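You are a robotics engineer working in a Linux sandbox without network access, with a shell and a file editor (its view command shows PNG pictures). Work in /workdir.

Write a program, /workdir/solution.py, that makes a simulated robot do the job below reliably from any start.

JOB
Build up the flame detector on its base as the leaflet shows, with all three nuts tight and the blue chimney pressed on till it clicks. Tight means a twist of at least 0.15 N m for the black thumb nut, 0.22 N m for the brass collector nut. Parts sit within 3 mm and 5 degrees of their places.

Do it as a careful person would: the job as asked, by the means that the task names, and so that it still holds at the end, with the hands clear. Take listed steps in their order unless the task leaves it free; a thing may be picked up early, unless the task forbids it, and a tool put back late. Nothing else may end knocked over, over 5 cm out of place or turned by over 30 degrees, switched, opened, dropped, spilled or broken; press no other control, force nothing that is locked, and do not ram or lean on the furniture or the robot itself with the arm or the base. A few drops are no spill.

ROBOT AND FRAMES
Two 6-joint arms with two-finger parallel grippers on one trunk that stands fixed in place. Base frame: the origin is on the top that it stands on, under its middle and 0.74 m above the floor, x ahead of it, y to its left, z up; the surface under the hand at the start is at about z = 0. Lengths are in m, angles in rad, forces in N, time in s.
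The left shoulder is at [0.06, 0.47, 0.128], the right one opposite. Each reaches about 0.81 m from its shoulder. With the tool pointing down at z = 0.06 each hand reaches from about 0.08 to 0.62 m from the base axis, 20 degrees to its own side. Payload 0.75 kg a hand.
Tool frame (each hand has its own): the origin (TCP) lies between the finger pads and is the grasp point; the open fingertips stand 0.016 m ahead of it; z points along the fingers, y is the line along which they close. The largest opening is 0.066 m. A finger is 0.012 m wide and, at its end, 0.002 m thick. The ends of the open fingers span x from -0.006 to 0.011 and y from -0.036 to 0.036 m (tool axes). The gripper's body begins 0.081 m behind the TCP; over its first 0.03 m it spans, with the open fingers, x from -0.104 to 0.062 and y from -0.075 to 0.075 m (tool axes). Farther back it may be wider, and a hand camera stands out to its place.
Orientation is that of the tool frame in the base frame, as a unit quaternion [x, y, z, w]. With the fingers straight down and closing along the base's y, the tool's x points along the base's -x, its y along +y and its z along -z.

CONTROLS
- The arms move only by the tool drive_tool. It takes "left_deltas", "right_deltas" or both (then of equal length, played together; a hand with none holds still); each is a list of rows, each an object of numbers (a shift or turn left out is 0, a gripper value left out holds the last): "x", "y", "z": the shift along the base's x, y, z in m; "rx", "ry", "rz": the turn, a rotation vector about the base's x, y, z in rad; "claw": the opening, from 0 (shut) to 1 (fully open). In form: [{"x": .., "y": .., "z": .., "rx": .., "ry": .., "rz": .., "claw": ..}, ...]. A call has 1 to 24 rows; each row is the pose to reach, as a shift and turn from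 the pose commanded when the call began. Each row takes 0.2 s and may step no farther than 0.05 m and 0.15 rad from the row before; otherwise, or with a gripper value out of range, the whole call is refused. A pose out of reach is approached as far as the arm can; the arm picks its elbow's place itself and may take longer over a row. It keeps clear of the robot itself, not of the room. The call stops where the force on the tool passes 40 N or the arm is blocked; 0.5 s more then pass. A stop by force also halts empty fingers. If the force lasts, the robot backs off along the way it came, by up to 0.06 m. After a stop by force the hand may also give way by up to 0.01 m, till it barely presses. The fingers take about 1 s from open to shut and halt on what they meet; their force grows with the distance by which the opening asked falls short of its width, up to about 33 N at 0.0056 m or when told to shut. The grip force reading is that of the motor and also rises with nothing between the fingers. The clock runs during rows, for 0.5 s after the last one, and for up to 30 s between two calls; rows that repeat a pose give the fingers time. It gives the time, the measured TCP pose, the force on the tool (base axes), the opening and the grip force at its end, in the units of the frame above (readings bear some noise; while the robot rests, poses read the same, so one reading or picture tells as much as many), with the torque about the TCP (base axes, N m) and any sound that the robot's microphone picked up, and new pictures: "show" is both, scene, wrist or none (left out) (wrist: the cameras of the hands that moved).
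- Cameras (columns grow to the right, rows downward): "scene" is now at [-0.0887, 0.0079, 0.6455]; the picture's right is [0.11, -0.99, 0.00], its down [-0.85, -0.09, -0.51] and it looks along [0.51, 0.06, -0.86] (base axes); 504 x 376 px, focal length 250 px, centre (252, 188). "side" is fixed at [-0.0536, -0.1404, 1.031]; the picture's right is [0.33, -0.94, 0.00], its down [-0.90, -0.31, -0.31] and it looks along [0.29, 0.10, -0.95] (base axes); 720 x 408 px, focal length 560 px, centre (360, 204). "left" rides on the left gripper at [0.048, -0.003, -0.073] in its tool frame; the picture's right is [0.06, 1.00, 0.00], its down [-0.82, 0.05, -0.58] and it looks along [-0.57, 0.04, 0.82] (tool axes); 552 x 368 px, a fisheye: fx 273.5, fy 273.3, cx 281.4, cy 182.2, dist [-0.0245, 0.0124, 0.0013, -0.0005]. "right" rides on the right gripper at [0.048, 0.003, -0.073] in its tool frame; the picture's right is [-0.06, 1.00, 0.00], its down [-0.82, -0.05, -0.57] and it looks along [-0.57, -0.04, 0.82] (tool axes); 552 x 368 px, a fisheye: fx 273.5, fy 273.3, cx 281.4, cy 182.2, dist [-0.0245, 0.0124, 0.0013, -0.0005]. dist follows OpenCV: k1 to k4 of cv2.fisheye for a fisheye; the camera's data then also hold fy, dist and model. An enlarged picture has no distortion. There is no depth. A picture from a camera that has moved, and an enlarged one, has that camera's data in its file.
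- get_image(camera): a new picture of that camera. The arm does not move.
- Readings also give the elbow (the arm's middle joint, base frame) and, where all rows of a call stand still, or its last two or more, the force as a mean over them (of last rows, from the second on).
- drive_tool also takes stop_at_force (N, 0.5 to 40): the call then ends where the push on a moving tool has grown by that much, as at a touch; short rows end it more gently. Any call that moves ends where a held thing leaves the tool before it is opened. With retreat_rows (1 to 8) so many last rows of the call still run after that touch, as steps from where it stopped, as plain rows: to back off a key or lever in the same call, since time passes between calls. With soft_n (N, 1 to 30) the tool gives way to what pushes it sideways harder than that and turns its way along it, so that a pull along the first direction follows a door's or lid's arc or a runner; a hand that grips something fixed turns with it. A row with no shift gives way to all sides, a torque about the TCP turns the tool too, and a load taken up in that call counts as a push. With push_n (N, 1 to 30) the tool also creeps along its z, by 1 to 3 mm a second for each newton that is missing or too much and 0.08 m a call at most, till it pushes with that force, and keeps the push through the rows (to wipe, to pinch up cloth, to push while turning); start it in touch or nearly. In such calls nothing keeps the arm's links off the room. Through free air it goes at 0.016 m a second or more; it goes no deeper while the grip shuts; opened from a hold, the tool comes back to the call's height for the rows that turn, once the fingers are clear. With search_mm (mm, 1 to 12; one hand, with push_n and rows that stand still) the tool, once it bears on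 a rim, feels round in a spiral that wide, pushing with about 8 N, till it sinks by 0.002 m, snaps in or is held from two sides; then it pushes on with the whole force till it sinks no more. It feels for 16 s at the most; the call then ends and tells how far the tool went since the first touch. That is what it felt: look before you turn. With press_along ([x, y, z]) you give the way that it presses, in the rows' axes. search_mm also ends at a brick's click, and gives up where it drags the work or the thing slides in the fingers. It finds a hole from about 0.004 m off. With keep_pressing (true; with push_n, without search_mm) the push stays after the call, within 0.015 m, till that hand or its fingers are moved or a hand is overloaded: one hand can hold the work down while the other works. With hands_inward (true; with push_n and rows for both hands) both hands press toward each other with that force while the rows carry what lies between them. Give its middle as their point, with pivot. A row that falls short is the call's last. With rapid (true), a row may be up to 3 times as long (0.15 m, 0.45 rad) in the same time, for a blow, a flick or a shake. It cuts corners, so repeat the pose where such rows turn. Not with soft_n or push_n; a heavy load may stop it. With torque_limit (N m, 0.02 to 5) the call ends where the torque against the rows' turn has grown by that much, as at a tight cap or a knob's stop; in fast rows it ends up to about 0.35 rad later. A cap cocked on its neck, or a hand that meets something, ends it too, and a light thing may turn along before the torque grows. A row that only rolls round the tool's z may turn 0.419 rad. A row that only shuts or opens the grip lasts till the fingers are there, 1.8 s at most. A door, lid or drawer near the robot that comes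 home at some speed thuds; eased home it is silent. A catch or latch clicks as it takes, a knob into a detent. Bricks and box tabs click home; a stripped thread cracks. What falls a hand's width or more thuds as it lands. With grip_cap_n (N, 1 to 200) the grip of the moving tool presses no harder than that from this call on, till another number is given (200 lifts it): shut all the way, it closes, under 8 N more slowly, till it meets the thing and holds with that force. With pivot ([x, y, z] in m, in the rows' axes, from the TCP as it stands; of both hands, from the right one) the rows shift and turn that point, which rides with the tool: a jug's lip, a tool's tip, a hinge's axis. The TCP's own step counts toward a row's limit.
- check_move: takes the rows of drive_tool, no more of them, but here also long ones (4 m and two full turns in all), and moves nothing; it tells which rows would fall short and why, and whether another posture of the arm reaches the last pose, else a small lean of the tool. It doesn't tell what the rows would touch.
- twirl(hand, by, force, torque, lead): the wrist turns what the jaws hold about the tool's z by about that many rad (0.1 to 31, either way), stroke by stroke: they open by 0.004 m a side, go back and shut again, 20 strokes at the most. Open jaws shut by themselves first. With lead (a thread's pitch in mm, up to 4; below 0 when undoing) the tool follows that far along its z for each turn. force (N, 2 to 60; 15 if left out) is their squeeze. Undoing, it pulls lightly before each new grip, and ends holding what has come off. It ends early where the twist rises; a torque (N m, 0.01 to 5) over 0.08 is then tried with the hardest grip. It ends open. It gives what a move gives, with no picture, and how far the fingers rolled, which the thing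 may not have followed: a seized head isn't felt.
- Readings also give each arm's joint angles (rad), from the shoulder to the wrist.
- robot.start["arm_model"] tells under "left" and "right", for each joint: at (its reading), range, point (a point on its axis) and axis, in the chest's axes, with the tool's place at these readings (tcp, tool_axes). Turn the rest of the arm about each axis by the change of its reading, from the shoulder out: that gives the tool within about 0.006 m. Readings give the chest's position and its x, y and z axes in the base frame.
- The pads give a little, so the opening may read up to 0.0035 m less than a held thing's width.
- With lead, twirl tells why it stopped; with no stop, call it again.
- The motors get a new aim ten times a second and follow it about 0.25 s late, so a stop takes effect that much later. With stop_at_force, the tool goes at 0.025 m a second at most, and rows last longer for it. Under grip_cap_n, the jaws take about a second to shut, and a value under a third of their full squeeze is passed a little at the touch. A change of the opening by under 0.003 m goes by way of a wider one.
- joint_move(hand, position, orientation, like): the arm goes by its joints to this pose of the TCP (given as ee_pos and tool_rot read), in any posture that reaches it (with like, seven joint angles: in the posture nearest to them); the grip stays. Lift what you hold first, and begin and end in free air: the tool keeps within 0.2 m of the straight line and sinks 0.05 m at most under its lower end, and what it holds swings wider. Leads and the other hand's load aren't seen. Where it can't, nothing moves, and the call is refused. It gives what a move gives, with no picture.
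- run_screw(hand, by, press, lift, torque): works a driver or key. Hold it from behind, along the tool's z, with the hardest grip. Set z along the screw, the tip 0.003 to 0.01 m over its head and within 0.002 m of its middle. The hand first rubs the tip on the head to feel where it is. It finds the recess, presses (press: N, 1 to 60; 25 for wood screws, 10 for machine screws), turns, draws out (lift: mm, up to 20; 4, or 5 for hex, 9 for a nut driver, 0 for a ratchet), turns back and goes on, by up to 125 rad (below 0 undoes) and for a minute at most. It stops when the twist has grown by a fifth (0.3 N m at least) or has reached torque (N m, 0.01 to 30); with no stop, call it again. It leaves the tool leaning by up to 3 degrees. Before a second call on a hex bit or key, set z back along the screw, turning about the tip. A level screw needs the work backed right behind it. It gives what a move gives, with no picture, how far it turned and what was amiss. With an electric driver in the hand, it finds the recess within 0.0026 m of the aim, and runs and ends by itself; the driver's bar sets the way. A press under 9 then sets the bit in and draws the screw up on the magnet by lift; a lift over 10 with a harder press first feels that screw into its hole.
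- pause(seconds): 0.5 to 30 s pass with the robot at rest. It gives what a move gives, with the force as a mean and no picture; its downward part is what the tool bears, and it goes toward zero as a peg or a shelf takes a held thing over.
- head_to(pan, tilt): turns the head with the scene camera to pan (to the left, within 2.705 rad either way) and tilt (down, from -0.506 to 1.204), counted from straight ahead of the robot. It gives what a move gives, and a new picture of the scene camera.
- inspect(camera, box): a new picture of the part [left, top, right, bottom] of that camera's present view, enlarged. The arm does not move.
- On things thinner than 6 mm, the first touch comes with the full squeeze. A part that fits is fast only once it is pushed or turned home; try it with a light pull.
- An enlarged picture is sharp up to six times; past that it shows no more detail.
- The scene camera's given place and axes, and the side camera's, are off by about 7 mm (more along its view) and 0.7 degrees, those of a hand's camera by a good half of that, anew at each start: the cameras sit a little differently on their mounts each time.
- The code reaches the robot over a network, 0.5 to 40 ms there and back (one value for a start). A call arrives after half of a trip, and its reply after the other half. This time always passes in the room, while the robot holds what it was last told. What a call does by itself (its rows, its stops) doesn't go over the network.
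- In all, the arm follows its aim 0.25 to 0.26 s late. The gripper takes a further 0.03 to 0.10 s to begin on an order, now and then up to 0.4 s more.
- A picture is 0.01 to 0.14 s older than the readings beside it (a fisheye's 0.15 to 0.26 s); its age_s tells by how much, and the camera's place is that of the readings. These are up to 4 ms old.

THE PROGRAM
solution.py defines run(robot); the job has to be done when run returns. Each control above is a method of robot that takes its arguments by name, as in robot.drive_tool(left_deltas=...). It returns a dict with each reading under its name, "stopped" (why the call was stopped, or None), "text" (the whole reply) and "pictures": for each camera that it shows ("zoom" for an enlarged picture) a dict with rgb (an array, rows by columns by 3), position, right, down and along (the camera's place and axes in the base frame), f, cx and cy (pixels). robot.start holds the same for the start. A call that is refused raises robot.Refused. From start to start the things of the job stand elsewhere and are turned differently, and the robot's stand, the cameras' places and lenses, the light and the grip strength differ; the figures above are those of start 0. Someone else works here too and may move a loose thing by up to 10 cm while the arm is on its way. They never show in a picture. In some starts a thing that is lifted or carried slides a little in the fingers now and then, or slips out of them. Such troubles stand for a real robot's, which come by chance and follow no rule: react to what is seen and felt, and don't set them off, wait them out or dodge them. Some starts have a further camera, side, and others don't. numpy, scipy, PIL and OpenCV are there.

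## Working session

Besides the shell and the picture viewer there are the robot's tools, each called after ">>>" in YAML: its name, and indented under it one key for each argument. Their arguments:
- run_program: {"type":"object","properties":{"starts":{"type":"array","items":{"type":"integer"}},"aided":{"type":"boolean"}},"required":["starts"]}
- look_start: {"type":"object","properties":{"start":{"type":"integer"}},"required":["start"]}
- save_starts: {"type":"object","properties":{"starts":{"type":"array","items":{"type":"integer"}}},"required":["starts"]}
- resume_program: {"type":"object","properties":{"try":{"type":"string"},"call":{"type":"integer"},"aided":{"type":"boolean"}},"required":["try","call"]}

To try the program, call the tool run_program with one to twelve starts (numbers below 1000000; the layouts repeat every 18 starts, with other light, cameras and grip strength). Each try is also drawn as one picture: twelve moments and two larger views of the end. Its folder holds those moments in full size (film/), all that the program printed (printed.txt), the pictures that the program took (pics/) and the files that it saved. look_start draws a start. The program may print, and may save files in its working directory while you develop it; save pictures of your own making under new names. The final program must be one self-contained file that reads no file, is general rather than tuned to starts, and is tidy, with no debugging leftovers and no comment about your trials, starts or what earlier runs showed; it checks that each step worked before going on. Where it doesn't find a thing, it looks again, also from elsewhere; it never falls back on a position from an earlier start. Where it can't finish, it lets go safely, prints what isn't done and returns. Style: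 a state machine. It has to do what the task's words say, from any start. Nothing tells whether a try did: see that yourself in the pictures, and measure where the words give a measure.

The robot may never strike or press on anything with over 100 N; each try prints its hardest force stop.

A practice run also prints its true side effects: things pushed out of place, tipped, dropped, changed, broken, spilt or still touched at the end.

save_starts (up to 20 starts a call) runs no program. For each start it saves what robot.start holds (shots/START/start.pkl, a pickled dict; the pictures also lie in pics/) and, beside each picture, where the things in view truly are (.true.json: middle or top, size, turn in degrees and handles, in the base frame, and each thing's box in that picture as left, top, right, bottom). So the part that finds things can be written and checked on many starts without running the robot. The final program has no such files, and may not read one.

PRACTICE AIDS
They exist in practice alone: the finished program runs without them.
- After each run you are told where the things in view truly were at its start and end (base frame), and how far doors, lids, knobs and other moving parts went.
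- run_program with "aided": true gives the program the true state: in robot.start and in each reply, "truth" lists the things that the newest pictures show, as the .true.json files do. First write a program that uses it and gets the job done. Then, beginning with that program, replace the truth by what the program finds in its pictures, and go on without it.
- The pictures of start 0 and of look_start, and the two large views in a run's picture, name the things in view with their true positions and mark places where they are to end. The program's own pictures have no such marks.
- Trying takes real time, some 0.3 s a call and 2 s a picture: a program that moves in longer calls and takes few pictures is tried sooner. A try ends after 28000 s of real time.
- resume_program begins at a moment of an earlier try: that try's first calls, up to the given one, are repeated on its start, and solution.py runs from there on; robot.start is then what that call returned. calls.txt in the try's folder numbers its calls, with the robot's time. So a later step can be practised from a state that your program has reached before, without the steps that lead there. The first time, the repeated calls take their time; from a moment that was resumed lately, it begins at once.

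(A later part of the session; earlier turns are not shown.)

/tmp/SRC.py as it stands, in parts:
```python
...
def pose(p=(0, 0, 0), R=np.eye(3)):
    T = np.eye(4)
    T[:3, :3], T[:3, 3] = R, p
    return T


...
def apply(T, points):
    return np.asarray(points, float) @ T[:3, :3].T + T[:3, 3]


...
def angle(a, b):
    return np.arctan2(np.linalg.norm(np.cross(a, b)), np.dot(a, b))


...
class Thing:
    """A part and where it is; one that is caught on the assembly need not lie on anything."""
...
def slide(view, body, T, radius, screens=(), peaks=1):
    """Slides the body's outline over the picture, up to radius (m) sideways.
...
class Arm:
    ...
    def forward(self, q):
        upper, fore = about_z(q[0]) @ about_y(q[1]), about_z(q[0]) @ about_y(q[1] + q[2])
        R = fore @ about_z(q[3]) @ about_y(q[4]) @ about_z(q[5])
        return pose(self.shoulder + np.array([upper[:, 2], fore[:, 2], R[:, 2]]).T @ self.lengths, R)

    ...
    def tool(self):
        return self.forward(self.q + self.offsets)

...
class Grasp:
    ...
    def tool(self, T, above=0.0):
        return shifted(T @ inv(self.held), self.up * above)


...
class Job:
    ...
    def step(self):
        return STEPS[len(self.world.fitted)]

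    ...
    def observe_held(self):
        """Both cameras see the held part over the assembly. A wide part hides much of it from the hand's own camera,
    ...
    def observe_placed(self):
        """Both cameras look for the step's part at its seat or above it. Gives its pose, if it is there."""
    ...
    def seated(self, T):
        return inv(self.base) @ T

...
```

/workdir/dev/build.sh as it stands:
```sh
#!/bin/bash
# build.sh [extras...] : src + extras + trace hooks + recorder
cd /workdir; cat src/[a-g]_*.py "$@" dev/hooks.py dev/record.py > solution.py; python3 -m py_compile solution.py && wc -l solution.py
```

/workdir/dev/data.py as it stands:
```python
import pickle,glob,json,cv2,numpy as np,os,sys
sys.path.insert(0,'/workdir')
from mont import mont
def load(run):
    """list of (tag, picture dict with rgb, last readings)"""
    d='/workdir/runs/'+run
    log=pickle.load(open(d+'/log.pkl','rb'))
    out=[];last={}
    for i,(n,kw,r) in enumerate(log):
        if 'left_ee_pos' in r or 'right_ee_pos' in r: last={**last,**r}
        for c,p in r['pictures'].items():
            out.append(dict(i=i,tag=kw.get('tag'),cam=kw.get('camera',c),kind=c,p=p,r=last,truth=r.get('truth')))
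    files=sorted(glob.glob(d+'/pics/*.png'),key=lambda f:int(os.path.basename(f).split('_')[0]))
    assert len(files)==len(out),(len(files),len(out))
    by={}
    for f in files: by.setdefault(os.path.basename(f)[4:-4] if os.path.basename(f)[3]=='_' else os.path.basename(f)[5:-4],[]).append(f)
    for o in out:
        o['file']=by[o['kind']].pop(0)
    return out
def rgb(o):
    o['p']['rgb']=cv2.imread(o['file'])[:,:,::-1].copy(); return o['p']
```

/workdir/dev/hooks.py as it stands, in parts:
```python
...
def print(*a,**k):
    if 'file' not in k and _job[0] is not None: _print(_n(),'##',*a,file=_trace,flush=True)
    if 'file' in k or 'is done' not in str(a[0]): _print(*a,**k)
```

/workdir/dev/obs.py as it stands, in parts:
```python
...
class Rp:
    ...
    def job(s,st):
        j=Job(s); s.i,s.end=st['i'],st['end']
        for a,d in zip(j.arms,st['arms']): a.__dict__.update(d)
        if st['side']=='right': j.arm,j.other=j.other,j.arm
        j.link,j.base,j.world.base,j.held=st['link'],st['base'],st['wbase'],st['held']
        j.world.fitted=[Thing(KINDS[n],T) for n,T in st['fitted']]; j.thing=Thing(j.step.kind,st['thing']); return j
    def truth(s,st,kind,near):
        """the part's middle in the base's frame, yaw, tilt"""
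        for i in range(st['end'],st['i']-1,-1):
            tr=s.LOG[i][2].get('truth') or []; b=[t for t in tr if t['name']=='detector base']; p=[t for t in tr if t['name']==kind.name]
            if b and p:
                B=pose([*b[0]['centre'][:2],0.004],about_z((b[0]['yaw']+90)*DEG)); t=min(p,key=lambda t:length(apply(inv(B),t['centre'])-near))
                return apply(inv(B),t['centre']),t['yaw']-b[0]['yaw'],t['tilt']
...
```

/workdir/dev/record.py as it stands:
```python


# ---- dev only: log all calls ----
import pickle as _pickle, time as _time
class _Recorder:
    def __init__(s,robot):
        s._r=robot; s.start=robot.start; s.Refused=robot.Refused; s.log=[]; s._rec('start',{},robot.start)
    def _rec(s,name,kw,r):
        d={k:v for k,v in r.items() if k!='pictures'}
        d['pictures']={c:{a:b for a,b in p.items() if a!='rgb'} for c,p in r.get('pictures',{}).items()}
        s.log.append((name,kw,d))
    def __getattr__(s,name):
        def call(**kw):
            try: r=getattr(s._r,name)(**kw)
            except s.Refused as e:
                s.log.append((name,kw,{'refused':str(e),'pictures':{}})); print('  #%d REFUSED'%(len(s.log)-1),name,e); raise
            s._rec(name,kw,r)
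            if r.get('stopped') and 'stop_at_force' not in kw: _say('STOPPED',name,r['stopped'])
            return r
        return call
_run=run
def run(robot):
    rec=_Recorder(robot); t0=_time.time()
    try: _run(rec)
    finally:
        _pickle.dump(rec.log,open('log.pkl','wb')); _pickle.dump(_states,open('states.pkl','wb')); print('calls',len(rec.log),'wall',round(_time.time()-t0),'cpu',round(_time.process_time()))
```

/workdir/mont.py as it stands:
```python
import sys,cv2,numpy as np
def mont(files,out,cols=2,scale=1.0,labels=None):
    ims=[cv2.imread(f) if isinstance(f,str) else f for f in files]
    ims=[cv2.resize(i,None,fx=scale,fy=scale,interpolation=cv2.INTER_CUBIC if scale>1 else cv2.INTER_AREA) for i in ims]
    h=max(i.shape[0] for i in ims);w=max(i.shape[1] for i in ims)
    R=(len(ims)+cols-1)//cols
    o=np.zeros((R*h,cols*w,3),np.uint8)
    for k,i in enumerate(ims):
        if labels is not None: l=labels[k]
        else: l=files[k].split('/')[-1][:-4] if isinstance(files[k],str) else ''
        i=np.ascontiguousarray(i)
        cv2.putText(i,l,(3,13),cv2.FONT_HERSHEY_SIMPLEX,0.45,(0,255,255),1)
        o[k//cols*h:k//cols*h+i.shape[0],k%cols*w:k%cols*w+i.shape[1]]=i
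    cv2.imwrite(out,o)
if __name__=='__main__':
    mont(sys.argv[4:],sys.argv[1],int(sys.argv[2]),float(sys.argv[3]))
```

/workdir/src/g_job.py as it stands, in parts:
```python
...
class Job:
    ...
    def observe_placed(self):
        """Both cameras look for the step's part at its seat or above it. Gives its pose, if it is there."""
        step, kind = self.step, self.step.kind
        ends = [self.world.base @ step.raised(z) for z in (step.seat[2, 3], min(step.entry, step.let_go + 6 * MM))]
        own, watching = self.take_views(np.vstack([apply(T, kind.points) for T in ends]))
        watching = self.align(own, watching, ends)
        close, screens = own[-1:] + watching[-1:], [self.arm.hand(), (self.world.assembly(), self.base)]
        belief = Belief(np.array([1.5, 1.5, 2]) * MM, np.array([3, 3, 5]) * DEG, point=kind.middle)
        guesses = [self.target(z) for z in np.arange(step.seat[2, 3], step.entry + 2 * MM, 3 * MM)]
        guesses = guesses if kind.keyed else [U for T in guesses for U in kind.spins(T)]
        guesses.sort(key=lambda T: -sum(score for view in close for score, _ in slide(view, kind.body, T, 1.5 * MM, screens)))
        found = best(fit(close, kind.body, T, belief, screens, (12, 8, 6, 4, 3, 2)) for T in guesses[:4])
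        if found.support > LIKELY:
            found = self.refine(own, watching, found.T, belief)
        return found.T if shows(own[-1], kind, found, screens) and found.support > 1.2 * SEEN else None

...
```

```bash
cd /workdir && cat > dev/t_obs.py <<'EOF'
exec(open('/workdir/dev/obs.py').read())
R=Rp('010_start11'); ims=[]
_refine=Job.refine; last={}
def refine(s,*a):
    r=_refine(s,*a); last['s']=r.support; return r
Job.refine=refine
_best=best
def best(f):
    r=_best(f); last['b']=r.support; return r
seen={}
for st in R.states:
    n=len(st['fitted']); key=(n,st['held'] is None); seen[key]=seen.get(key,0)+1
    if seen[key]>2: continue
    j=R.job(st); k=j.step.kind; t0=time.process_time()
    for a in j.arms: a.command=a.forward(a.q); a.clicked=False
    def lowered(): j.world.fitted=[Thing(t.kind,pose([*t.T[:2,3],s.seat[2,3]-2*MM*(m>1)],t.T[:3,:3])) for m,(t,s) in enumerate(zip(j.world.fitted,STEPS))]
    lowered(); last.clear()
    if n>=2: j.world.fitted[1].T=at(0,0,30)
    try:
        if j.held is not None: j.observe_held(); T=j.seated(j.arm.tool@j.held)
        else:
            T=j.observe_placed(); T=None if T is None else j.seated(T)
    except Setback as e: print(st['end'],'setback',e); continue
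    if T is None: print(st['end'],n,k.name[-8:],'NONE',last); continue
    m=apply(T,k.middle); t=R.truth(st,k,m) or (np.zeros(3),0,0)
    print(st['end'],n,'held' if j.held is not None else 'placed',k.name[-8:],'new',T[:3,3]/MM,'true',(t[0]-T[:3,:3]@k.middle)/MM,'tilt %.1f/%d'%(angle(T[:3,2],Z)/DEG,t[2]),'s %.2f'%last['s'],'cpu %.1f'%(time.process_time()-t0),end=' ')
    if j.held is None and n<9:
        j.world.fitted.append(Thing(k,T)); last.clear()
        try: r=j.observe_placed(); print('| next absent:',r is not None,{a:round(float(b),2) for a,b in last.items()},end='')
        except Setback as e: print(e,end='')
    print()
EOF
python3 dev/t_obs.py
```

```text
49 0 held lame jet new [ 3.8  3.  74.7] true [ 3.8  3.  74.6] tilt 2.9/3 s 0.58 cpu 1.5 
62 0 held lame jet new [-0.1  0.1 28.1] true [-0.  -0.2 27.6] tilt 0.4/1 s 0.53 cpu 1.8 
69 0 placed lame jet new [ 0.1  0.6 27.8] true [ 0.2  0.3 27.6] tilt 0.9/0 s 0.48 cpu 2.3 | next absent: False {'b': 0.33, 's': 0.35}
109 1 held d gasket new [ 2.2 -1.7 82.4] true [ 2. -2. 82.] tilt 0.8/1 s 0.80 cpu 1.5 
117 1 held d gasket new [ 0.2  0.2 57.4] true [ 0.  0. 57.] tilt 0.6/0 s 0.78 cpu 1.4 
160 1 d gasket NONE {'b': np.float64(0.35629778943249957), 's': np.float64(0.34628983610428105)}
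169 1 d gasket NONE {'b': np.float64(0.41702232487854074), 's': np.float64(0.35563135887676045)}
209 2 held  housing new [ 11.3 -13.   80.1] true [ 10.5 -13.   78.1] tilt 23.2/23 s 0.57 cpu 2.4 
220 2 held  housing new [-6.7  3.1 92.9] true [-8.6  2.9 91.1] tilt 3.9/4 s 0.61 cpu 1.6 
356 2 placed  housing new [ 1.1  0.  40.8] true [-0.8  1.1 40. ] tilt 0.5/0 s 0.63 cpu 1.8 | next absent: False {'b': 0.07}
373 3 held humb nut new [  8.4 -43.2  73.1] true [  9.  -42.6  73. ] tilt 2.2/2 s 0.51 cpu 2.8 
391 3 held humb nut new [  7.7 -47.   56. ] true [  7.8 -45.6  56. ] tilt 1.1/0 s 0.58 cpu 2.9 
660 3 humb nut NONE {'b': np.float64(0.049775161764103494)}
665 3 humb nut NONE {'b': np.float64(0.060142738264728775)}
1201 4 held humb nut new [ 3.9 47.8 79.5] true [ 2.9 48.1 79. ] tilt 2.6/2 s 0.55 cpu 4.8 
1208 4 held humb nut new [ 8.4 47.9 53.8] true [ 7.2 48.6 54. ] tilt 0.8/0 s 0.56 cpu 3.1 
1215 4 placed humb nut new [ 8.  48.4 54.4] true [ 7.3 48.7 54. ] tilt 0.7/0 s 0.56 cpu 3.4 | next absent: False {'b': 0.12}
1220 4 placed humb nut new [ 8.1 48.4 55.5] true [ 7.4 48.7 54. ] tilt 0.3/0 s 0.56 cpu 3.1 | next absent: False {'b': 0.1}
1364 5 held nsulator new [ 9.6  2.7 92.1] true [ 7.5  2.3 92. ] tilt 2.2/2 s 0.58 cpu 3.3 
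1378 5 held nsulator new [ 1.3 -0.2 87.8] true [-1.1 -0.3 88. ] tilt 1.2/0 s 0.53 cpu 3.5 
1385 5 placed nsulator new [ 0.9 -0.2 87.9] true [-1.1 -0.3 88. ] tilt 1.4/0 s 0.57 cpu 3.7 | next absent: False {'b': 0.13}
1415 5 placed nsulator new [ 0.3  0.8 88.1] true [-1.3  0.7 88. ] tilt 0.5/0 s 0.64 cpu 3.8 | next absent: False {'b': 0.15}
1430 6 held tor tube new [  8.2  -4.3 127.8] true [  5.1  -3.6 127.2] tilt 1.8/2 s 0.61 cpu 3.2 
1438 6 held tor tube new [ 1.7  1.2 62.6] true [-0.3  1.2 62.2] tilt 0.5/1 s 0.64 cpu 3.9 
1486 6 placed tor tube new [-0.2  1.9 64.5] true [-1.   1.3 62.2] tilt 1.3/0 s 0.40 cpu 4.2 | next absent: False {'b': 0.13}
1491 6 placed tor tube new [ 0.8  1.3 62.6] true [-0.4  1.  62.2] tilt 0.2/0 s 0.65 cpu 4.4 | next absent: False {'b': 0.12}
1509 7 held nsulator new [ 12.4   5.9 127.5] true [ 10.7   5.5 127. ] tilt 1.5/2 s 0.54 cpu 4.1 
1519 7 held nsulator new [  0.1   0.5 102.1] true [ -1.2   0.7 102. ] tilt 0.3/0 s 0.54 cpu 4.9 
1526 7 nsulator NONE {'b': np.float64(0.2471852879826748), 's': np.float64(0.35812886584365666)}
1531 7 nsulator NONE {'b': np.float64(0.16239875768452935)}
1548 8 held ctor nut new [  7.7  -5.8 159. ] true [  4.   -5.1 159. ] tilt 0.9/2 s 0.65 cpu 3.9 
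1561 8 held ctor nut new [ -0.2   0.3 100. ] true [ -2.1   0.4 100. ] tilt 0.4/1 s 0.67 cpu 4.6 
1582 8 placed ctor nut new [ 0.2  0.4 89.1] true [-1.  -0.3 88. ] tilt 0.5/0 s 0.60 cpu 4.1 | next absent: False {'b': 0.04}
1587 8 placed ctor nut new [ 0.1  0.5 89.2] true [-1.  -0.3 88. ] tilt 0.3/0 s 0.60 cpu 4.6 | next absent: False {'b': 0.05}
1682 9 held  chimney new [  7.1   6.  139.2] true [  5.2   6.4 139. ] tilt 1.5/1 s 0.68 cpu 4.9 
1692 9 held  chimney new [ -0.2   0.7 124.5] true [ -2.6   0.8 124. ] tilt 1.9/2 s 0.72 cpu 5.0 
1699 9 placed  chimney new [  0.5   0.6 119.1] true [ -1.4   0.7 119. ] tilt 0.7/0 s 0.74 cpu 5.4 
1705 9 placed  chimney new [  0.5   0.5 119.3] true [ -1.5   0.7 119. ] tilt 1.0/0 s 0.75 cpu 5.0 
```

```bash
cd /workdir && grep -n "^15[0-3][0-9] " runs/010_start11/trace.txt | cut -c1-260; ls runs/010_start11/15[23]*.jpg; python3 mont.py /tmp/m.png 1 0.8 runs/010_start11/1526*.jpg runs/010_start11/1531*.jpg
```

```text
634:1500   push [  0.  -0. -12.] went [ -0.1   0.9 -13. ] F [0.6 1.  2.5] w 37.1 [] TRUE [-120. -356.   -4.] yaw -164 tilt 0 base [234.  40.] -108
635:1502 == CARRY 7 right t 2502.0
636:1503 in hand 0.52 held [ 2.2 -0.2 12.4] axis [11.9  0.3] change [-0.4 -0.2  0.3] [ 0.3 -0.1  0.1] w 20.4
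637:1503 == INSERT 7 right t 2502.0
638:1509 obs [0.57, 0.42, (0.54, 0.47)] p [ 12.1   5.8 127.9] tilt 1.3 change [-0.1 -0.   0.1] [0.2 0.  0.1] TRUE [ 12.   2. 127.] yaw -54 tilt 2 base [234.  40.] -108
639:1514   settle calls 5 miss [0.3 0.3 0.4] [ 0.3  0.  -0.2]
640:1514   settle calls 0 miss [0.3 0.3 0.4] [ 0.3  0.  -0.2]
641:1515   push [  0.    0.  -29.1] went [ -1.3  -0.6 -27.5] F [2.  9.3 2. ] w 20.2 [] TRUE [ -1.   1. 102.] yaw -54 tilt 0 base [234.  40.] -108
642:1519 obs [0.56, 0.42, (0.41, 0.43)] p [ -0.6   0.7 102.6] tilt 0.3 change [-0.1 -0.   0.1] [0.1 0.  0.1] TRUE [ -1.   1. 102.] yaw -54 tilt 0 base [234.  40.] -108
643:1522 == CHECK 7 right t 2534.1
644:1526 placed [0.59, 0.38] 0.28 p [  0.9   1.5 103.8] tilt 2.1 TRUE [ -2.   1. 102.] yaw -54 tilt 0 base [234.  40.] -108
645:1531 placed [0.57, 0.4] 0.54 p [  0.8   0.1 103. ] tilt 1.1 TRUE [ -2.   1. 102.] yaw -54 tilt 0 base [234.  40.] -108
646:1531 ## Step 8 is done: the white insulator is in its place.
647:1531 == CHOOSE 8 right t 2543.8
648:1531 plan 0.1 left lean 0 tool [0.0, 0.0, -1.0] open 53 cpu 0.2
649:1536 exam brass collector nut 0.69 mid [222.8 -62.5  16.5] tilt 0 moved [-3.2 -1.5 -0.5] err [-0.2  0.5 -0.5] tilt 0
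650:1536 == PICK 8 left t 2560.5
651:1536 plan 0.1 left lean 0 tool [-0.0, -0.0, -1.0] open 53 cpu 0.2
652:1538 exam brass collector nut 0.71 mid [223.5 -62.9  17.6] tilt 0 moved [ 0.7 -0.5  1.2] err [0.5 0.1 0.6] tilt 0
653:1538   settle calls 0 miss [-0.  -0.3 -2.1] [ 0.1 -0.7  0.4]
654:1539   push [ -0.    0.  -22.2] went [  0.6   0.2 -21.3] F [ 0.5 -1.6  2.2] w 52.9 [] TRUE [ -11. -103.   -4.] yaw 46 tilt 0 base [234.  40.] -108
runs/010_start11/1526_placed.jpg
runs/010_start11/1531_placed.jpg
runs/010_start11/1536_exam.jpg
runs/010_start11/1538_exam.jpg
```

View /tmp/m.png

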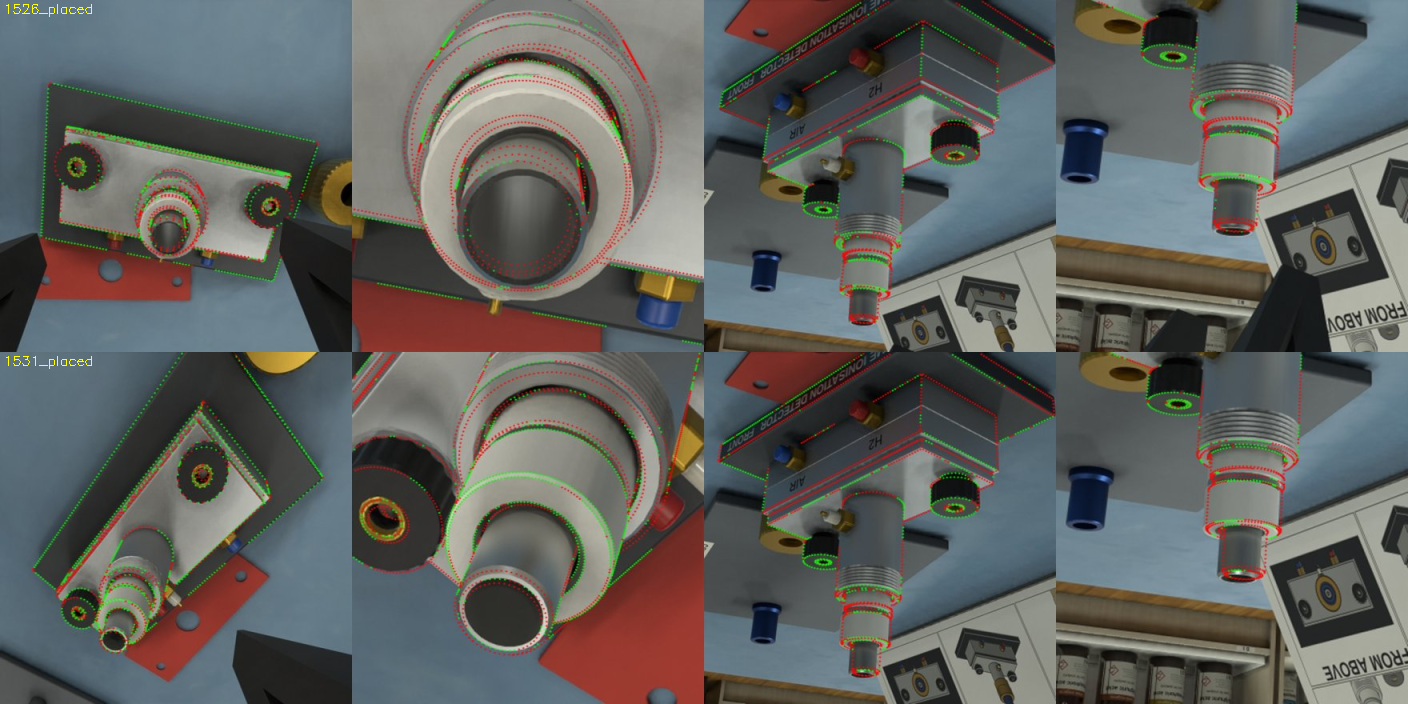

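```bash
cd /workdir && python3 - <<'EOF'
s=open('src/g_job.py').read()
old=s[s.index("        guesses.sort(key=lambda T: -sum(score for view in close"):s.index("        if found.support > LIKELY:\n            found = self.refine(own, watching, found.T, belief)")]
new='''        hits = [(score + sum(more for view in watching[-1:] for more, _ in slide(view, kind.body, U, MM, screens)), U, T)
                for T in guesses for score, U in slide(own[-1], kind.body, T, 2.5 * MM, screens)]
        hits.sort(key=lambda hit: -hit[0])
        found = best([Fit(guesses[0])] + [fit(close, kind.body, start, belief, screens, (16, 10, 6, 4, 3, 2), T)
                                          for _, U, T in hits[:3] for start in (U, T)])
'''
s=s.replace(old,new)
open('src/g_job.py','w').write(s)
EOF
sed -i 's/if seen\[key\]>2: continue/if seen[key]>3 or (len(sys.argv)>1 and st["held"] is not None): continue/' dev/t_obs.py; python3 dev/t_obs.py p
```

```text
69 0 placed lame jet new [ 0.1  0.6 27.8] true [ 0.2  0.3 27.6] tilt 0.9/0 s 0.48 cpu 2.8 | next absent: False {'b': 0.43, 's': 0.35}
160 1 d gasket NONE {'b': np.float64(0.35729233372447067), 's': np.float64(0.34651158648886576)}
169 1 d gasket NONE {'b': np.float64(0.4252048934621154), 's': np.float64(0.402382136360172)}
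178 1 d gasket NONE {'b': np.float64(0.3856998947153509), 's': np.float64(0.38877312023954336)}
356 2 placed  housing new [ 1.1  0.1 40.8] true [-0.8  1.1 40. ] tilt 0.5/0 s 0.63 cpu 2.0 | next absent: False {'b': 0.07}
660 3 humb nut NONE {'b': np.float64(0.07714097442467313)}
665 3 humb nut NONE {'b': np.float64(0.07403558591020393)}
694 3 humb nut NONE {'b': np.float64(0.0839462173449168)}
1215 4 placed humb nut new [ 8.  48.4 54.4] true [ 7.3 48.7 54. ] tilt 0.7/0 s 0.56 cpu 3.2 | next absent: False {'b': 0.15}
1220 4 placed humb nut new [ 8.1 48.4 55.5] true [ 7.4 48.7 54. ] tilt 0.3/0 s 0.56 cpu 3.4 | next absent: False {'b': 0.11}
1346 4 placed humb nut new [ 8.1 48.  46.3] true [ 7.8 47.7 46. ] tilt 0.3/0 s 0.60 cpu 3.6 | next absent: False {'b': 0.15}
1385 5 placed nsulator new [ 0.9 -0.2 87.9] true [-1.1 -0.3 88. ] tilt 1.3/0 s 0.57 cpu 3.8 | next absent: False {'b': 0.18}
1415 5 placed nsulator new [ 0.3  0.8 88.1] true [-1.3  0.7 88. ] tilt 0.5/0 s 0.64 cpu 3.9 | next absent: False {'b': 0.17}
1486 6 placed tor tube new [ 0.6  1.2 62.6] true [-0.5  1.  62.2] tilt 0.4/0 s 0.63 cpu 4.1 | next absent: False {'b': 0.25, 's': 0.26}
1491 6 placed tor tube new [ 0.8  1.3 62.6] true [-0.4  1.  62.2] tilt 0.2/0 s 0.65 cpu 4.2 | next absent: False {'b': 0.15}
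1526 7 placed nsulator new [ -0.1   0.4 102.2] true [ -2.2   0.4 102. ] tilt 0.7/0 s 0.56 cpu 4.7 | next absent: False {'b': 0.16}
1531 7 placed nsulator new [  0.9  -0.1 101.8] true [ -2.3   0.4 102. ] tilt 1.3/0 s 0.64 cpu 4.6 | next absent: False {'b': 0.09}
1582 8 placed ctor nut new [ 0.2  0.4 89.1] true [-1.  -0.3 88. ] tilt 0.5/0 s 0.60 cpu 4.5 | next absent: False {'b': 0.08}
1587 8 placed ctor nut new [ 0.1  0.5 89.2] true [-1.  -0.3 88. ] tilt 0.3/0 s 0.60 cpu 4.5 | next absent: False {'b': 0.07}
1640 8 placed ctor nut new [ 0.1  0.4 85.1] true [-0.4  1.  84. ] tilt 0.5/0 s 0.60 cpu 5.0 | next absent: False {'b': 0.17}
1699 9 placed  chimney new [  0.5   0.6 119.1] true [ -1.4   0.7 119. ] tilt 0.7/0 s 0.74 cpu 5.8 
1705 9 placed  chimney new [  0.5   0.5 119.3] true [ -1.5   0.7 119. ] tilt 1.0/0 s 0.75 cpu 5.7 
1720 9 placed  chimney new [  0.6   0.4 119.2] true [ -1.5   0.6 119. ] tilt 1.0/0 s 0.76 cpu 5.9 
```

```bash
cd /workdir && python3 - <<'EOF'
s=open('dev/record.py').read()
s=s.replace("            s._rec(name,kw,r)\n","            s._rec(name,kw,r)\n            if _time.time()-s.t0>_LIMIT: raise _Late()\n").replace("s._r=robot;","s.t0=_time.time(); s._r=robot;")
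s=s.replace("class _Recorder:","_LIMIT=3000\nclass _Late(Exception): pass\nclass _Recorder:").replace("    try: _run(rec)\n","    try: _run(rec)\n    except _Late: print('DEV TIME LIMIT')\n")
open('dev/record.py','w').write(s)
EOF
bash dev/build.sh
```

```text
2207 solution.py
```

>>> run_program:
  starts: [0,1,3,5,12,13]
  aided: true

```text
start 0: the program ran to its end; ended at 1039 s after 480 calls; force stops 0; side effects: fid thumb1 is still touched; picture: runs/011_start0/film.png
truly, at the start (base frame, m): flame jet middle [0.338, -0.033, 0.02], turned -18.0 degrees; red gasket middle [0.223, 0.352, 0.019], turned -89.0 degrees; detector housing middle [0.336, 0.236, 0.036], turned -108.0 degrees; white insulator middle [0.348, -0.128, 0.011], turned 129.0 degrees; collector tube middle [0.149, 0.057, 0.033], turned -52.0 degrees; white insulator middle [0.063, -0.245, 0.006], turned 155.0 degrees; black thumb nut middle [0.327, -0.329, 0.007], turned 52.0 degrees; black thumb nut middle [0.155, -0.337, 0.007], turned -126.0 degrees; brass collector nut middle [0.254, -0.299, 0.027], turned -146.0 degrees; blue chimney middle [0.38, -0.065, 0.014], turned -178.0 degrees; detector base middle [0.255, 0.06, 0.03], turned -90.0 degrees; detector leaflet middle [0.537, -0.122, 0.133], turned -92.0 degrees; collector board middle [0.26, -0.19, 0.016], turned -90.0 degrees; teal t-shirt middle [0.558, 0.241, 0.054]; housing board middle [0.259, 0.315, 0.013], turned -89.0 degrees; white laundry tub middle [0.56, 0.23, 0.038], turned -90.0 degrees
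truly, at the end (base frame, m): flame jet middle [0.251, 0.07, 0.052], turned -29.0 degrees; red gasket middle [0.25, 0.069, 0.045], turned -94.0 degrees; detector housing middle [0.248, 0.069, 0.072], turned -93.0 degrees; white insulator middle [0.348, -0.128, 0.011], turned 129.0 degrees; collector tube middle [0.149, 0.057, 0.033], turned -52.0 degrees; white insulator middle [0.063, -0.245, 0.006], turned 155.0 degrees; black thumb nut middle [0.256, 0.021, 0.059], turned -6.0 degrees; black thumb nut middle [0.262, 0.117, 0.065], turned 145.0 degrees; brass collector nut middle [0.254, -0.299, 0.027], turned -146.0 degrees; blue chimney middle [0.381, 0.0, 0.014], turned -176.0 degrees; detector base middle [0.251, 0.07, 0.03], turned -93.0 degrees; housing board middle [0.259, 0.315, 0.013], turned -89.0 degrees; collector board middle [0.26, -0.19, 0.016], turned -90.0 degrees; white laundry tub middle [0.56, 0.23, 0.038], turned -90.0 degrees; teal t-shirt middle [0.558, 0.241, 0.054]; detector leaflet middle [0.537, -0.122, 0.133], turned -92.0 degrees
Step 2: the part slipped out of the fingers.
Step 5: the hand's camera does not find the assembly.
Step 5: the hand's camera does not find the assembly.
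DEV TIME LIMIT
calls 481 wall 3001 cpu 207

start 1: the program ran to its end; ended at 1423 s after 520 calls; force stops 0; side effects: none; picture: runs/011_start1/film.png
truly, at the start (base frame, m): flame jet middle [0.128, -0.146, 0.02], turned 19.0 degrees; red gasket middle [0.219, 0.25, 0.019], turned -90.0 degrees; detector housing middle [0.355, 0.296, 0.033], turned -78.0 degrees; white insulator middle [0.371, -0.218, 0.006], turned -19.0 degrees; collector tube middle [0.174, 0.004, 0.033], turned 105.0 degrees; white insulator middle [0.297, -0.422, 0.006], turned 141.0 degrees; black thumb nut middle [0.236, -0.155, 0.007], turned -107.0 degrees; black thumb nut middle [0.185, -0.328, 0.017], turned -7.0 degrees; brass collector nut middle [0.37, -0.096, 0.017], turned 29.0 degrees; blue chimney middle [0.183, -0.266, 0.024], turned -142.0 degrees; detector base middle [0.255, -0.04, 0.03], turned -90.0 degrees; collector board middle [0.26, -0.29, 0.016], turned -90.0 degrees; housing board middle [0.255, 0.212, 0.013], turned -90.0 degrees; teal t-shirt middle [0.558, 0.141, 0.054]; detector leaflet middle [0.571, -0.238, 0.133], turned -99.0 degrees; white laundry tub middle [0.56, 0.13, 0.038], turned -90.0 degrees
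truly, at the end (base frame, m): flame jet middle [0.255, -0.04, 0.052], turned -30.0 degrees; red gasket middle [0.255, -0.04, 0.045], turned -90.0 degrees; detector housing middle [0.355, 0.296, 0.033], turned -78.0 degrees; white insulator middle [0.371, -0.218, 0.006], turned -19.0 degrees; collector tube middle [0.174, 0.004, 0.033], turned 105.0 degrees; white insulator middle [0.297, -0.422, 0.006], turned 141.0 degrees; black thumb nut middle [0.236, -0.155, 0.007], turned -107.0 degrees; black thumb nut middle [0.185, -0.328, 0.017], turned -7.0 degrees; brass collector nut middle [0.37, -0.096, 0.017], turned 29.0 degrees; blue chimney middle [0.183, -0.266, 0.024], turned -142.0 degrees; collector board middle [0.26, -0.29, 0.016], turned -90.0 degrees; housing board middle [0.255, 0.212, 0.013], turned -90.0 degrees; detector leaflet middle [0.571, -0.238, 0.133], turned -99.0 degrees
The red gasket is not in its place.
The detector housing is not where it was seen.
Step 3: the detector housing is no longer where it was.
Step 3: no hand can get at the detector housing.
Step 3: the detector housing is no longer where it was.
Step 3: the detector housing is no longer where it was.
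The red gasket is not in its place.
Step 3: no hand can get at the detector housing.
Step 3: the detector housing is no longer where it was.
Step 3: no hand can get at the detector housing.
Step 3: no hand can get at the detector housing.
Step 3: the detector housing is no longer where it was.
The red gasket is not in its place.
Step 3: no hand can get at the detector housing.
Step 3: no hand can get at the detector housing.
Step 3: no hand can get at the detector housing.
Step 3: the detector housing is no longer where it was.
Step 3: the detector housing is no longer where it was.
Not done: detector housing, black thumb nut, black thumb nut, white insulator, collector tube, white insulator, brass collector nut, blue chimney
calls 521 wall 2770 cpu 616

start 3: the program ran to its end; ended at 1137 s after 497 calls; force stops 0; side effects: fid housing is still touched; fid thumb1 is still touched; picture: runs/011_start3/film.png
truly, at the start (base frame, m): flame jet middle [0.32, 0.282, 0.02], turned -34.0 degrees; red gasket middle [0.174, 0.313, 0.019], turned -90.0 degrees; detector housing middle [0.1, 0.109, 0.026], turned 99.0 degrees; white insulator middle [0.01, -0.218, 0.006], turned 75.0 degrees; collector tube middle [0.319, -0.142, 0.033], turned 85.0 degrees; white insulator middle [0.323, -0.313, 0.006], turned 161.0 degrees; black thumb nut middle [0.251, -0.231, 0.017], turned 49.0 degrees; black thumb nut middle [0.275, -0.361, 0.007], turned -82.0 degrees; brass collector nut middle [0.16, -0.265, 0.027], turned -33.0 degrees; blue chimney middle [0.171, -0.378, 0.014], turned 84.0 degrees; detector leaflet middle [0.463, -0.191, 0.133], turned -87.0 degrees; detector base middle [0.205, 0.01, 0.03], turned -90.0 degrees; collector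 board middle [0.21, -0.24, 0.016], turned -90.0 degrees; teal t-shirt middle [0.508, 0.191, 0.054]; housing board middle [0.21, 0.275, 0.013], turned -90.0 degrees; white laundry tub middle [0.51, 0.18, 0.038], turned -90.0 degrees
truly, at the end (base frame, m): flame jet middle [0.203, 0.032, 0.052], turned 75.0 degrees; red gasket middle [0.203, 0.033, 0.045], turned -94.0 degrees; detector housing middle [0.202, 0.033, 0.072], turned -94.0 degrees; white insulator middle [0.01, -0.218, 0.006], turned 75.0 degrees; collector tube middle [0.319, -0.142, 0.033], turned 85.0 degrees; white insulator middle [0.323, -0.313, 0.006], turned 161.0 degrees; black thumb nut middle [0.208, -0.016, 0.059], turned -22.0 degrees; black thumb nut middle [0.214, 0.08, 0.059], turned -123.0 degrees; brass collector nut middle [0.16, -0.265, 0.027], turned -33.0 degrees; blue chimney middle [0.171, -0.378, 0.014], turned 84.0 degrees; detector base middle [0.203, 0.032, 0.03], turned -94.0 degrees; collector board middle [0.21, -0.24, 0.016], turned -90.0 degrees; housing board middle [0.21, 0.275, 0.013], turned -90.0 degrees; white laundry tub middle [0.51, 0.18, 0.038], turned -90.0 degrees; teal t-shirt middle [0.508, 0.191, 0.054]; detector leaflet middle [0.463, -0.191, 0.133], turned -87.0 degrees
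The red gasket is not in its place.
Step 5: the black thumb nut is no longer between the fingers.
DEV TIME LIMIT
calls 498 wall 3010 cpu 175

start 5: the program ran to its end; ended at 1216 s after 565 calls; force stops 0; side effects: none; picture: runs/011_start5/film.png
truly, at the start (base frame, m): flame jet middle [0.169, 0.314, 0.02], turned -72.0 degrees; red gasket middle [0.223, 0.244, 0.019], turned -89.0 degrees; detector housing middle [0.137, 0.095, 0.031], turned -127.0 degrees; white insulator middle [0.369, -0.04, 0.006], turned 173.0 degrees; collector tube middle [0.359, 0.048, 0.033], turned -71.0 degrees; white insulator middle [0.147, -0.153, 0.006], turned 16.0 degrees; black thumb nut middle [0.136, -0.312, 0.007], turned -157.0 degrees; black thumb nut middle [0.376, -0.083, 0.007], turned -111.0 degrees; brass collector nut middle [0.265, -0.2, 0.027], turned 4.0 degrees; blue chimney middle [0.257, -0.261, 0.024], turned 180.0 degrees; housing board middle [0.26, 0.207, 0.013], turned -89.0 degrees; detector base middle [0.255, -0.04, 0.03], turned -90.0 degrees; teal t-shirt middle [0.558, 0.141, 0.054]; collector board middle [0.26, -0.29, 0.016], turned -90.0 degrees; detector leaflet middle [0.532, -0.248, 0.133], turned -88.0 degrees; white laundry tub middle [0.56, 0.13, 0.038], turned -90.0 degrees
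truly, at the end (base frame, m): flame jet middle [0.252, -0.041, 0.052], turned -170.0 degrees; red gasket middle [0.253, -0.04, 0.045], turned -96.0 degrees; detector housing middle [0.251, -0.04, 0.072], turned -96.0 degrees; white insulator middle [0.253, -0.039, 0.114], turned 137.0 degrees; collector tube middle [0.253, -0.04, 0.1], turned -111.0 degrees; white insulator middle [0.253, -0.04, 0.1], turned 11.0 degrees; black thumb nut middle [0.255, -0.089, 0.059], turned 171.0 degrees; black thumb nut middle [0.265, 0.006, 0.059], turned -88.0 degrees; brass collector nut middle [0.253, -0.04, 0.107], turned 16.0 degrees; blue chimney middle [0.253, -0.04, 0.138], turned -171.0 degrees; collector board middle [0.26, -0.29, 0.016], turned -90.0 degrees; housing board middle [0.26, 0.207, 0.013], turned -89.0 degrees; detector leaflet middle [0.532, -0.248, 0.133], turned -88.0 degrees
solution.py:798: RuntimeWarning: invalid value encountered in arccos
  bend = np.arccos(min(1, (w @ w - upper ** 2 - fore ** 2) / (2 * upper * fore)))
Step 9: the brass collector nut is no longer between the fingers.
The flame detector is built up.
calls 566 wall 2909 cpu 212

start 12: the program ran to its end; ended at 297 s after 147 calls; force stops 0; side effects: none; picture: runs/011_start12/film.png
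truly, at the start (base frame, m): flame jet middle [0.292, 0.207, 0.02], turned -129.0 degrees; red gasket middle [0.234, 0.358, 0.019], turned -84.0 degrees; detector housing middle [0.367, 0.445, 0.032], turned 81.0 degrees; white insulator middle [0.04, -0.2, 0.006], turned -15.0 degrees; collector tube middle [0.258, -0.369, 0.033], turned 117.0 degrees; white insulator middle [0.311, -0.337, 0.006], turned -78.0 degrees; black thumb nut middle [0.364, -0.111, 0.007], turned -43.0 degrees; black thumb nut middle [0.137, -0.006, 0.007], turned -169.0 degrees; brass collector nut middle [0.196, -0.364, 0.017], turned -142.0 degrees; blue chimney middle [0.272, -0.109, 0.024], turned -3.0 degrees; detector base middle [0.255, 0.06, 0.03], turned -90.0 degrees; collector board middle [0.26, -0.19, 0.016], turned -90.0 degrees; detector leaflet middle [0.538, -0.153, 0.133], turned -80.0 degrees; housing board middle [0.273, 0.324, 0.013], turned -84.0 degrees; teal t-shirt middle [0.558, 0.241, 0.054]; white laundry tub middle [0.56, 0.23, 0.038], turned -90.0 degrees
truly, at the end (base frame, m): flame jet middle [0.255, 0.06, 0.052], turned -139.0 degrees; red gasket middle [0.253, 0.06, 0.056], turned -90.0 degrees; detector housing middle [0.367, 0.445, 0.032], turned 81.0 degrees; white insulator middle [0.04, -0.2, 0.006], turned -15.0 degrees; collector tube middle [0.258, -0.369, 0.033], turned 117.0 degrees; white insulator middle [0.311, -0.337, 0.006], turned -78.0 degrees; black thumb nut middle [0.364, -0.111, 0.007], turned -43.0 degrees; black thumb nut middle [0.137, -0.006, 0.007], turned -169.0 degrees; brass collector nut middle [0.196, -0.364, 0.017], turned -142.0 degrees; blue chimney middle [0.272, -0.109, 0.024], turned -3.0 degrees; housing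 board middle [0.273, 0.324, 0.013], turned -84.0 degrees; collector board middle [0.26, -0.19, 0.016], turned -90.0 degrees; teal t-shirt middle [0.558, 0.241, 0.054]; detector leaflet middle [0.538, -0.153, 0.133], turned -80.0 degrees; white laundry tub middle [0.56, 0.23, 0.038], turned -90.0 degrees; detector base middle [0.255, 0.06, 0.03], turned -90.0 degrees
Step 2: the part slipped out of the fingers.
The red gasket does not sit right.
Step 2: no hand can get at the red gasket.
The red gasket does not sit right.
Step 2: no hand can get at the red gasket.
Step 2: no hand can get at the red gasket.
The red gasket does not sit right.
Step 2: no hand can get at the red gasket.
The red gasket does not sit right.
Step 2: no hand can get at the red gasket.
Step 2: no hand can get at the red gasket.
The red gasket does not sit right.
Step 2: no hand can get at the red gasket.
The red gasket does not sit right.
Step 2: no hand can get at the red gasket.
Not done: red gasket, detector housing, black thumb nut, black thumb nut, white insulator, collector tube, white insulator, brass collector nut, blue chimney
calls 148 wall 802 cpu 105

start 13: the program ran to its end; ended at 1231 s after 493 calls; force stops 0; side effects: none; picture: runs/011_start13/film.png
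truly, at the start (base frame, m): flame jet middle [0.244, 0.289, 0.03], turned -74.0 degrees; red gasket middle [0.237, 0.367, 0.019], turned -91.0 degrees; detector housing middle [0.341, 0.334, 0.036], turned 177.0 degrees; white insulator middle [0.129, -0.328, 0.006], turned 98.0 degrees; collector tube middle [0.205, -0.398, 0.033], turned -126.0 degrees; white insulator middle [0.307, -0.343, 0.006], turned -111.0 degrees; black thumb nut middle [0.358, 0.069, 0.007], turned 138.0 degrees; black thumb nut middle [0.304, -0.063, 0.011], turned -2.0 degrees; brass collector nut middle [0.356, -0.211, 0.022], turned -7.0 degrees; blue chimney middle [0.374, -0.118, 0.014], turned -23.0 degrees; collector board middle [0.26, -0.19, 0.016], turned -90.0 degrees; detector base middle [0.255, 0.06, 0.03], turned -90.0 degrees; detector leaflet middle [0.541, -0.171, 0.133], turned -95.0 degrees; housing board middle [0.272, 0.328, 0.013], turned -91.0 degrees; teal t-shirt middle [0.558, 0.241, 0.054]; white laundry tub middle [0.56, 0.23, 0.038], turned -90.0 degrees
truly, at the end (base frame, m): flame jet middle [0.255, 0.06, 0.052], turned -148.0 degrees; red gasket middle [0.255, 0.061, 0.045], turned -90.0 degrees; detector housing middle [0.341, 0.334, 0.036], turned 177.0 degrees; white insulator middle [0.129, -0.328, 0.006], turned 98.0 degrees; collector tube middle [0.205, -0.398, 0.033], turned -126.0 degrees; white insulator middle [0.307, -0.343, 0.006], turned -111.0 degrees; black thumb nut middle [0.358, 0.069, 0.007], turned 138.0 degrees; black thumb nut middle [0.304, -0.063, 0.011], turned -2.0 degrees; brass collector nut middle [0.356, -0.211, 0.022], turned -7.0 degrees; blue chimney middle [0.374, -0.118, 0.014], turned -23.0 degrees; housing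 board middle [0.272, 0.328, 0.013], turned -91.0 degrees; collector board middle [0.26, -0.19, 0.016], turned -90.0 degrees; teal t-shirt middle [0.558, 0.241, 0.054]; detector leaflet middle [0.541, -0.171, 0.133], turned -95.0 degrees; white laundry tub middle [0.56, 0.23, 0.038], turned -90.0 degrees; detector base middle [0.255, 0.06, 0.03], turned -90.0 degrees
Step 2: the part slipped out of the fingers.
The red gasket is not in its place.
The red gasket is not where it was seen.
No red gasket is to be seen.
The red gasket is not where it was seen.
The red gasket is not where it was seen.
No red gasket is to be seen.
The red gasket is not where it was seen.
The red gasket is not where it was seen.
No red gasket is to be seen.
The red gasket is not where it was seen.
The red gasket is not where it was seen.
No red gasket is to be seen.
The red gasket is not where it was seen.
The red gasket is not where it was seen.
Not done: red gasket, detector housing, black thumb nut, black thumb nut, white insulator, collector tube, white insulator, brass collector nut, blue chimney
calls 494 wall 2415 cpu 401
```

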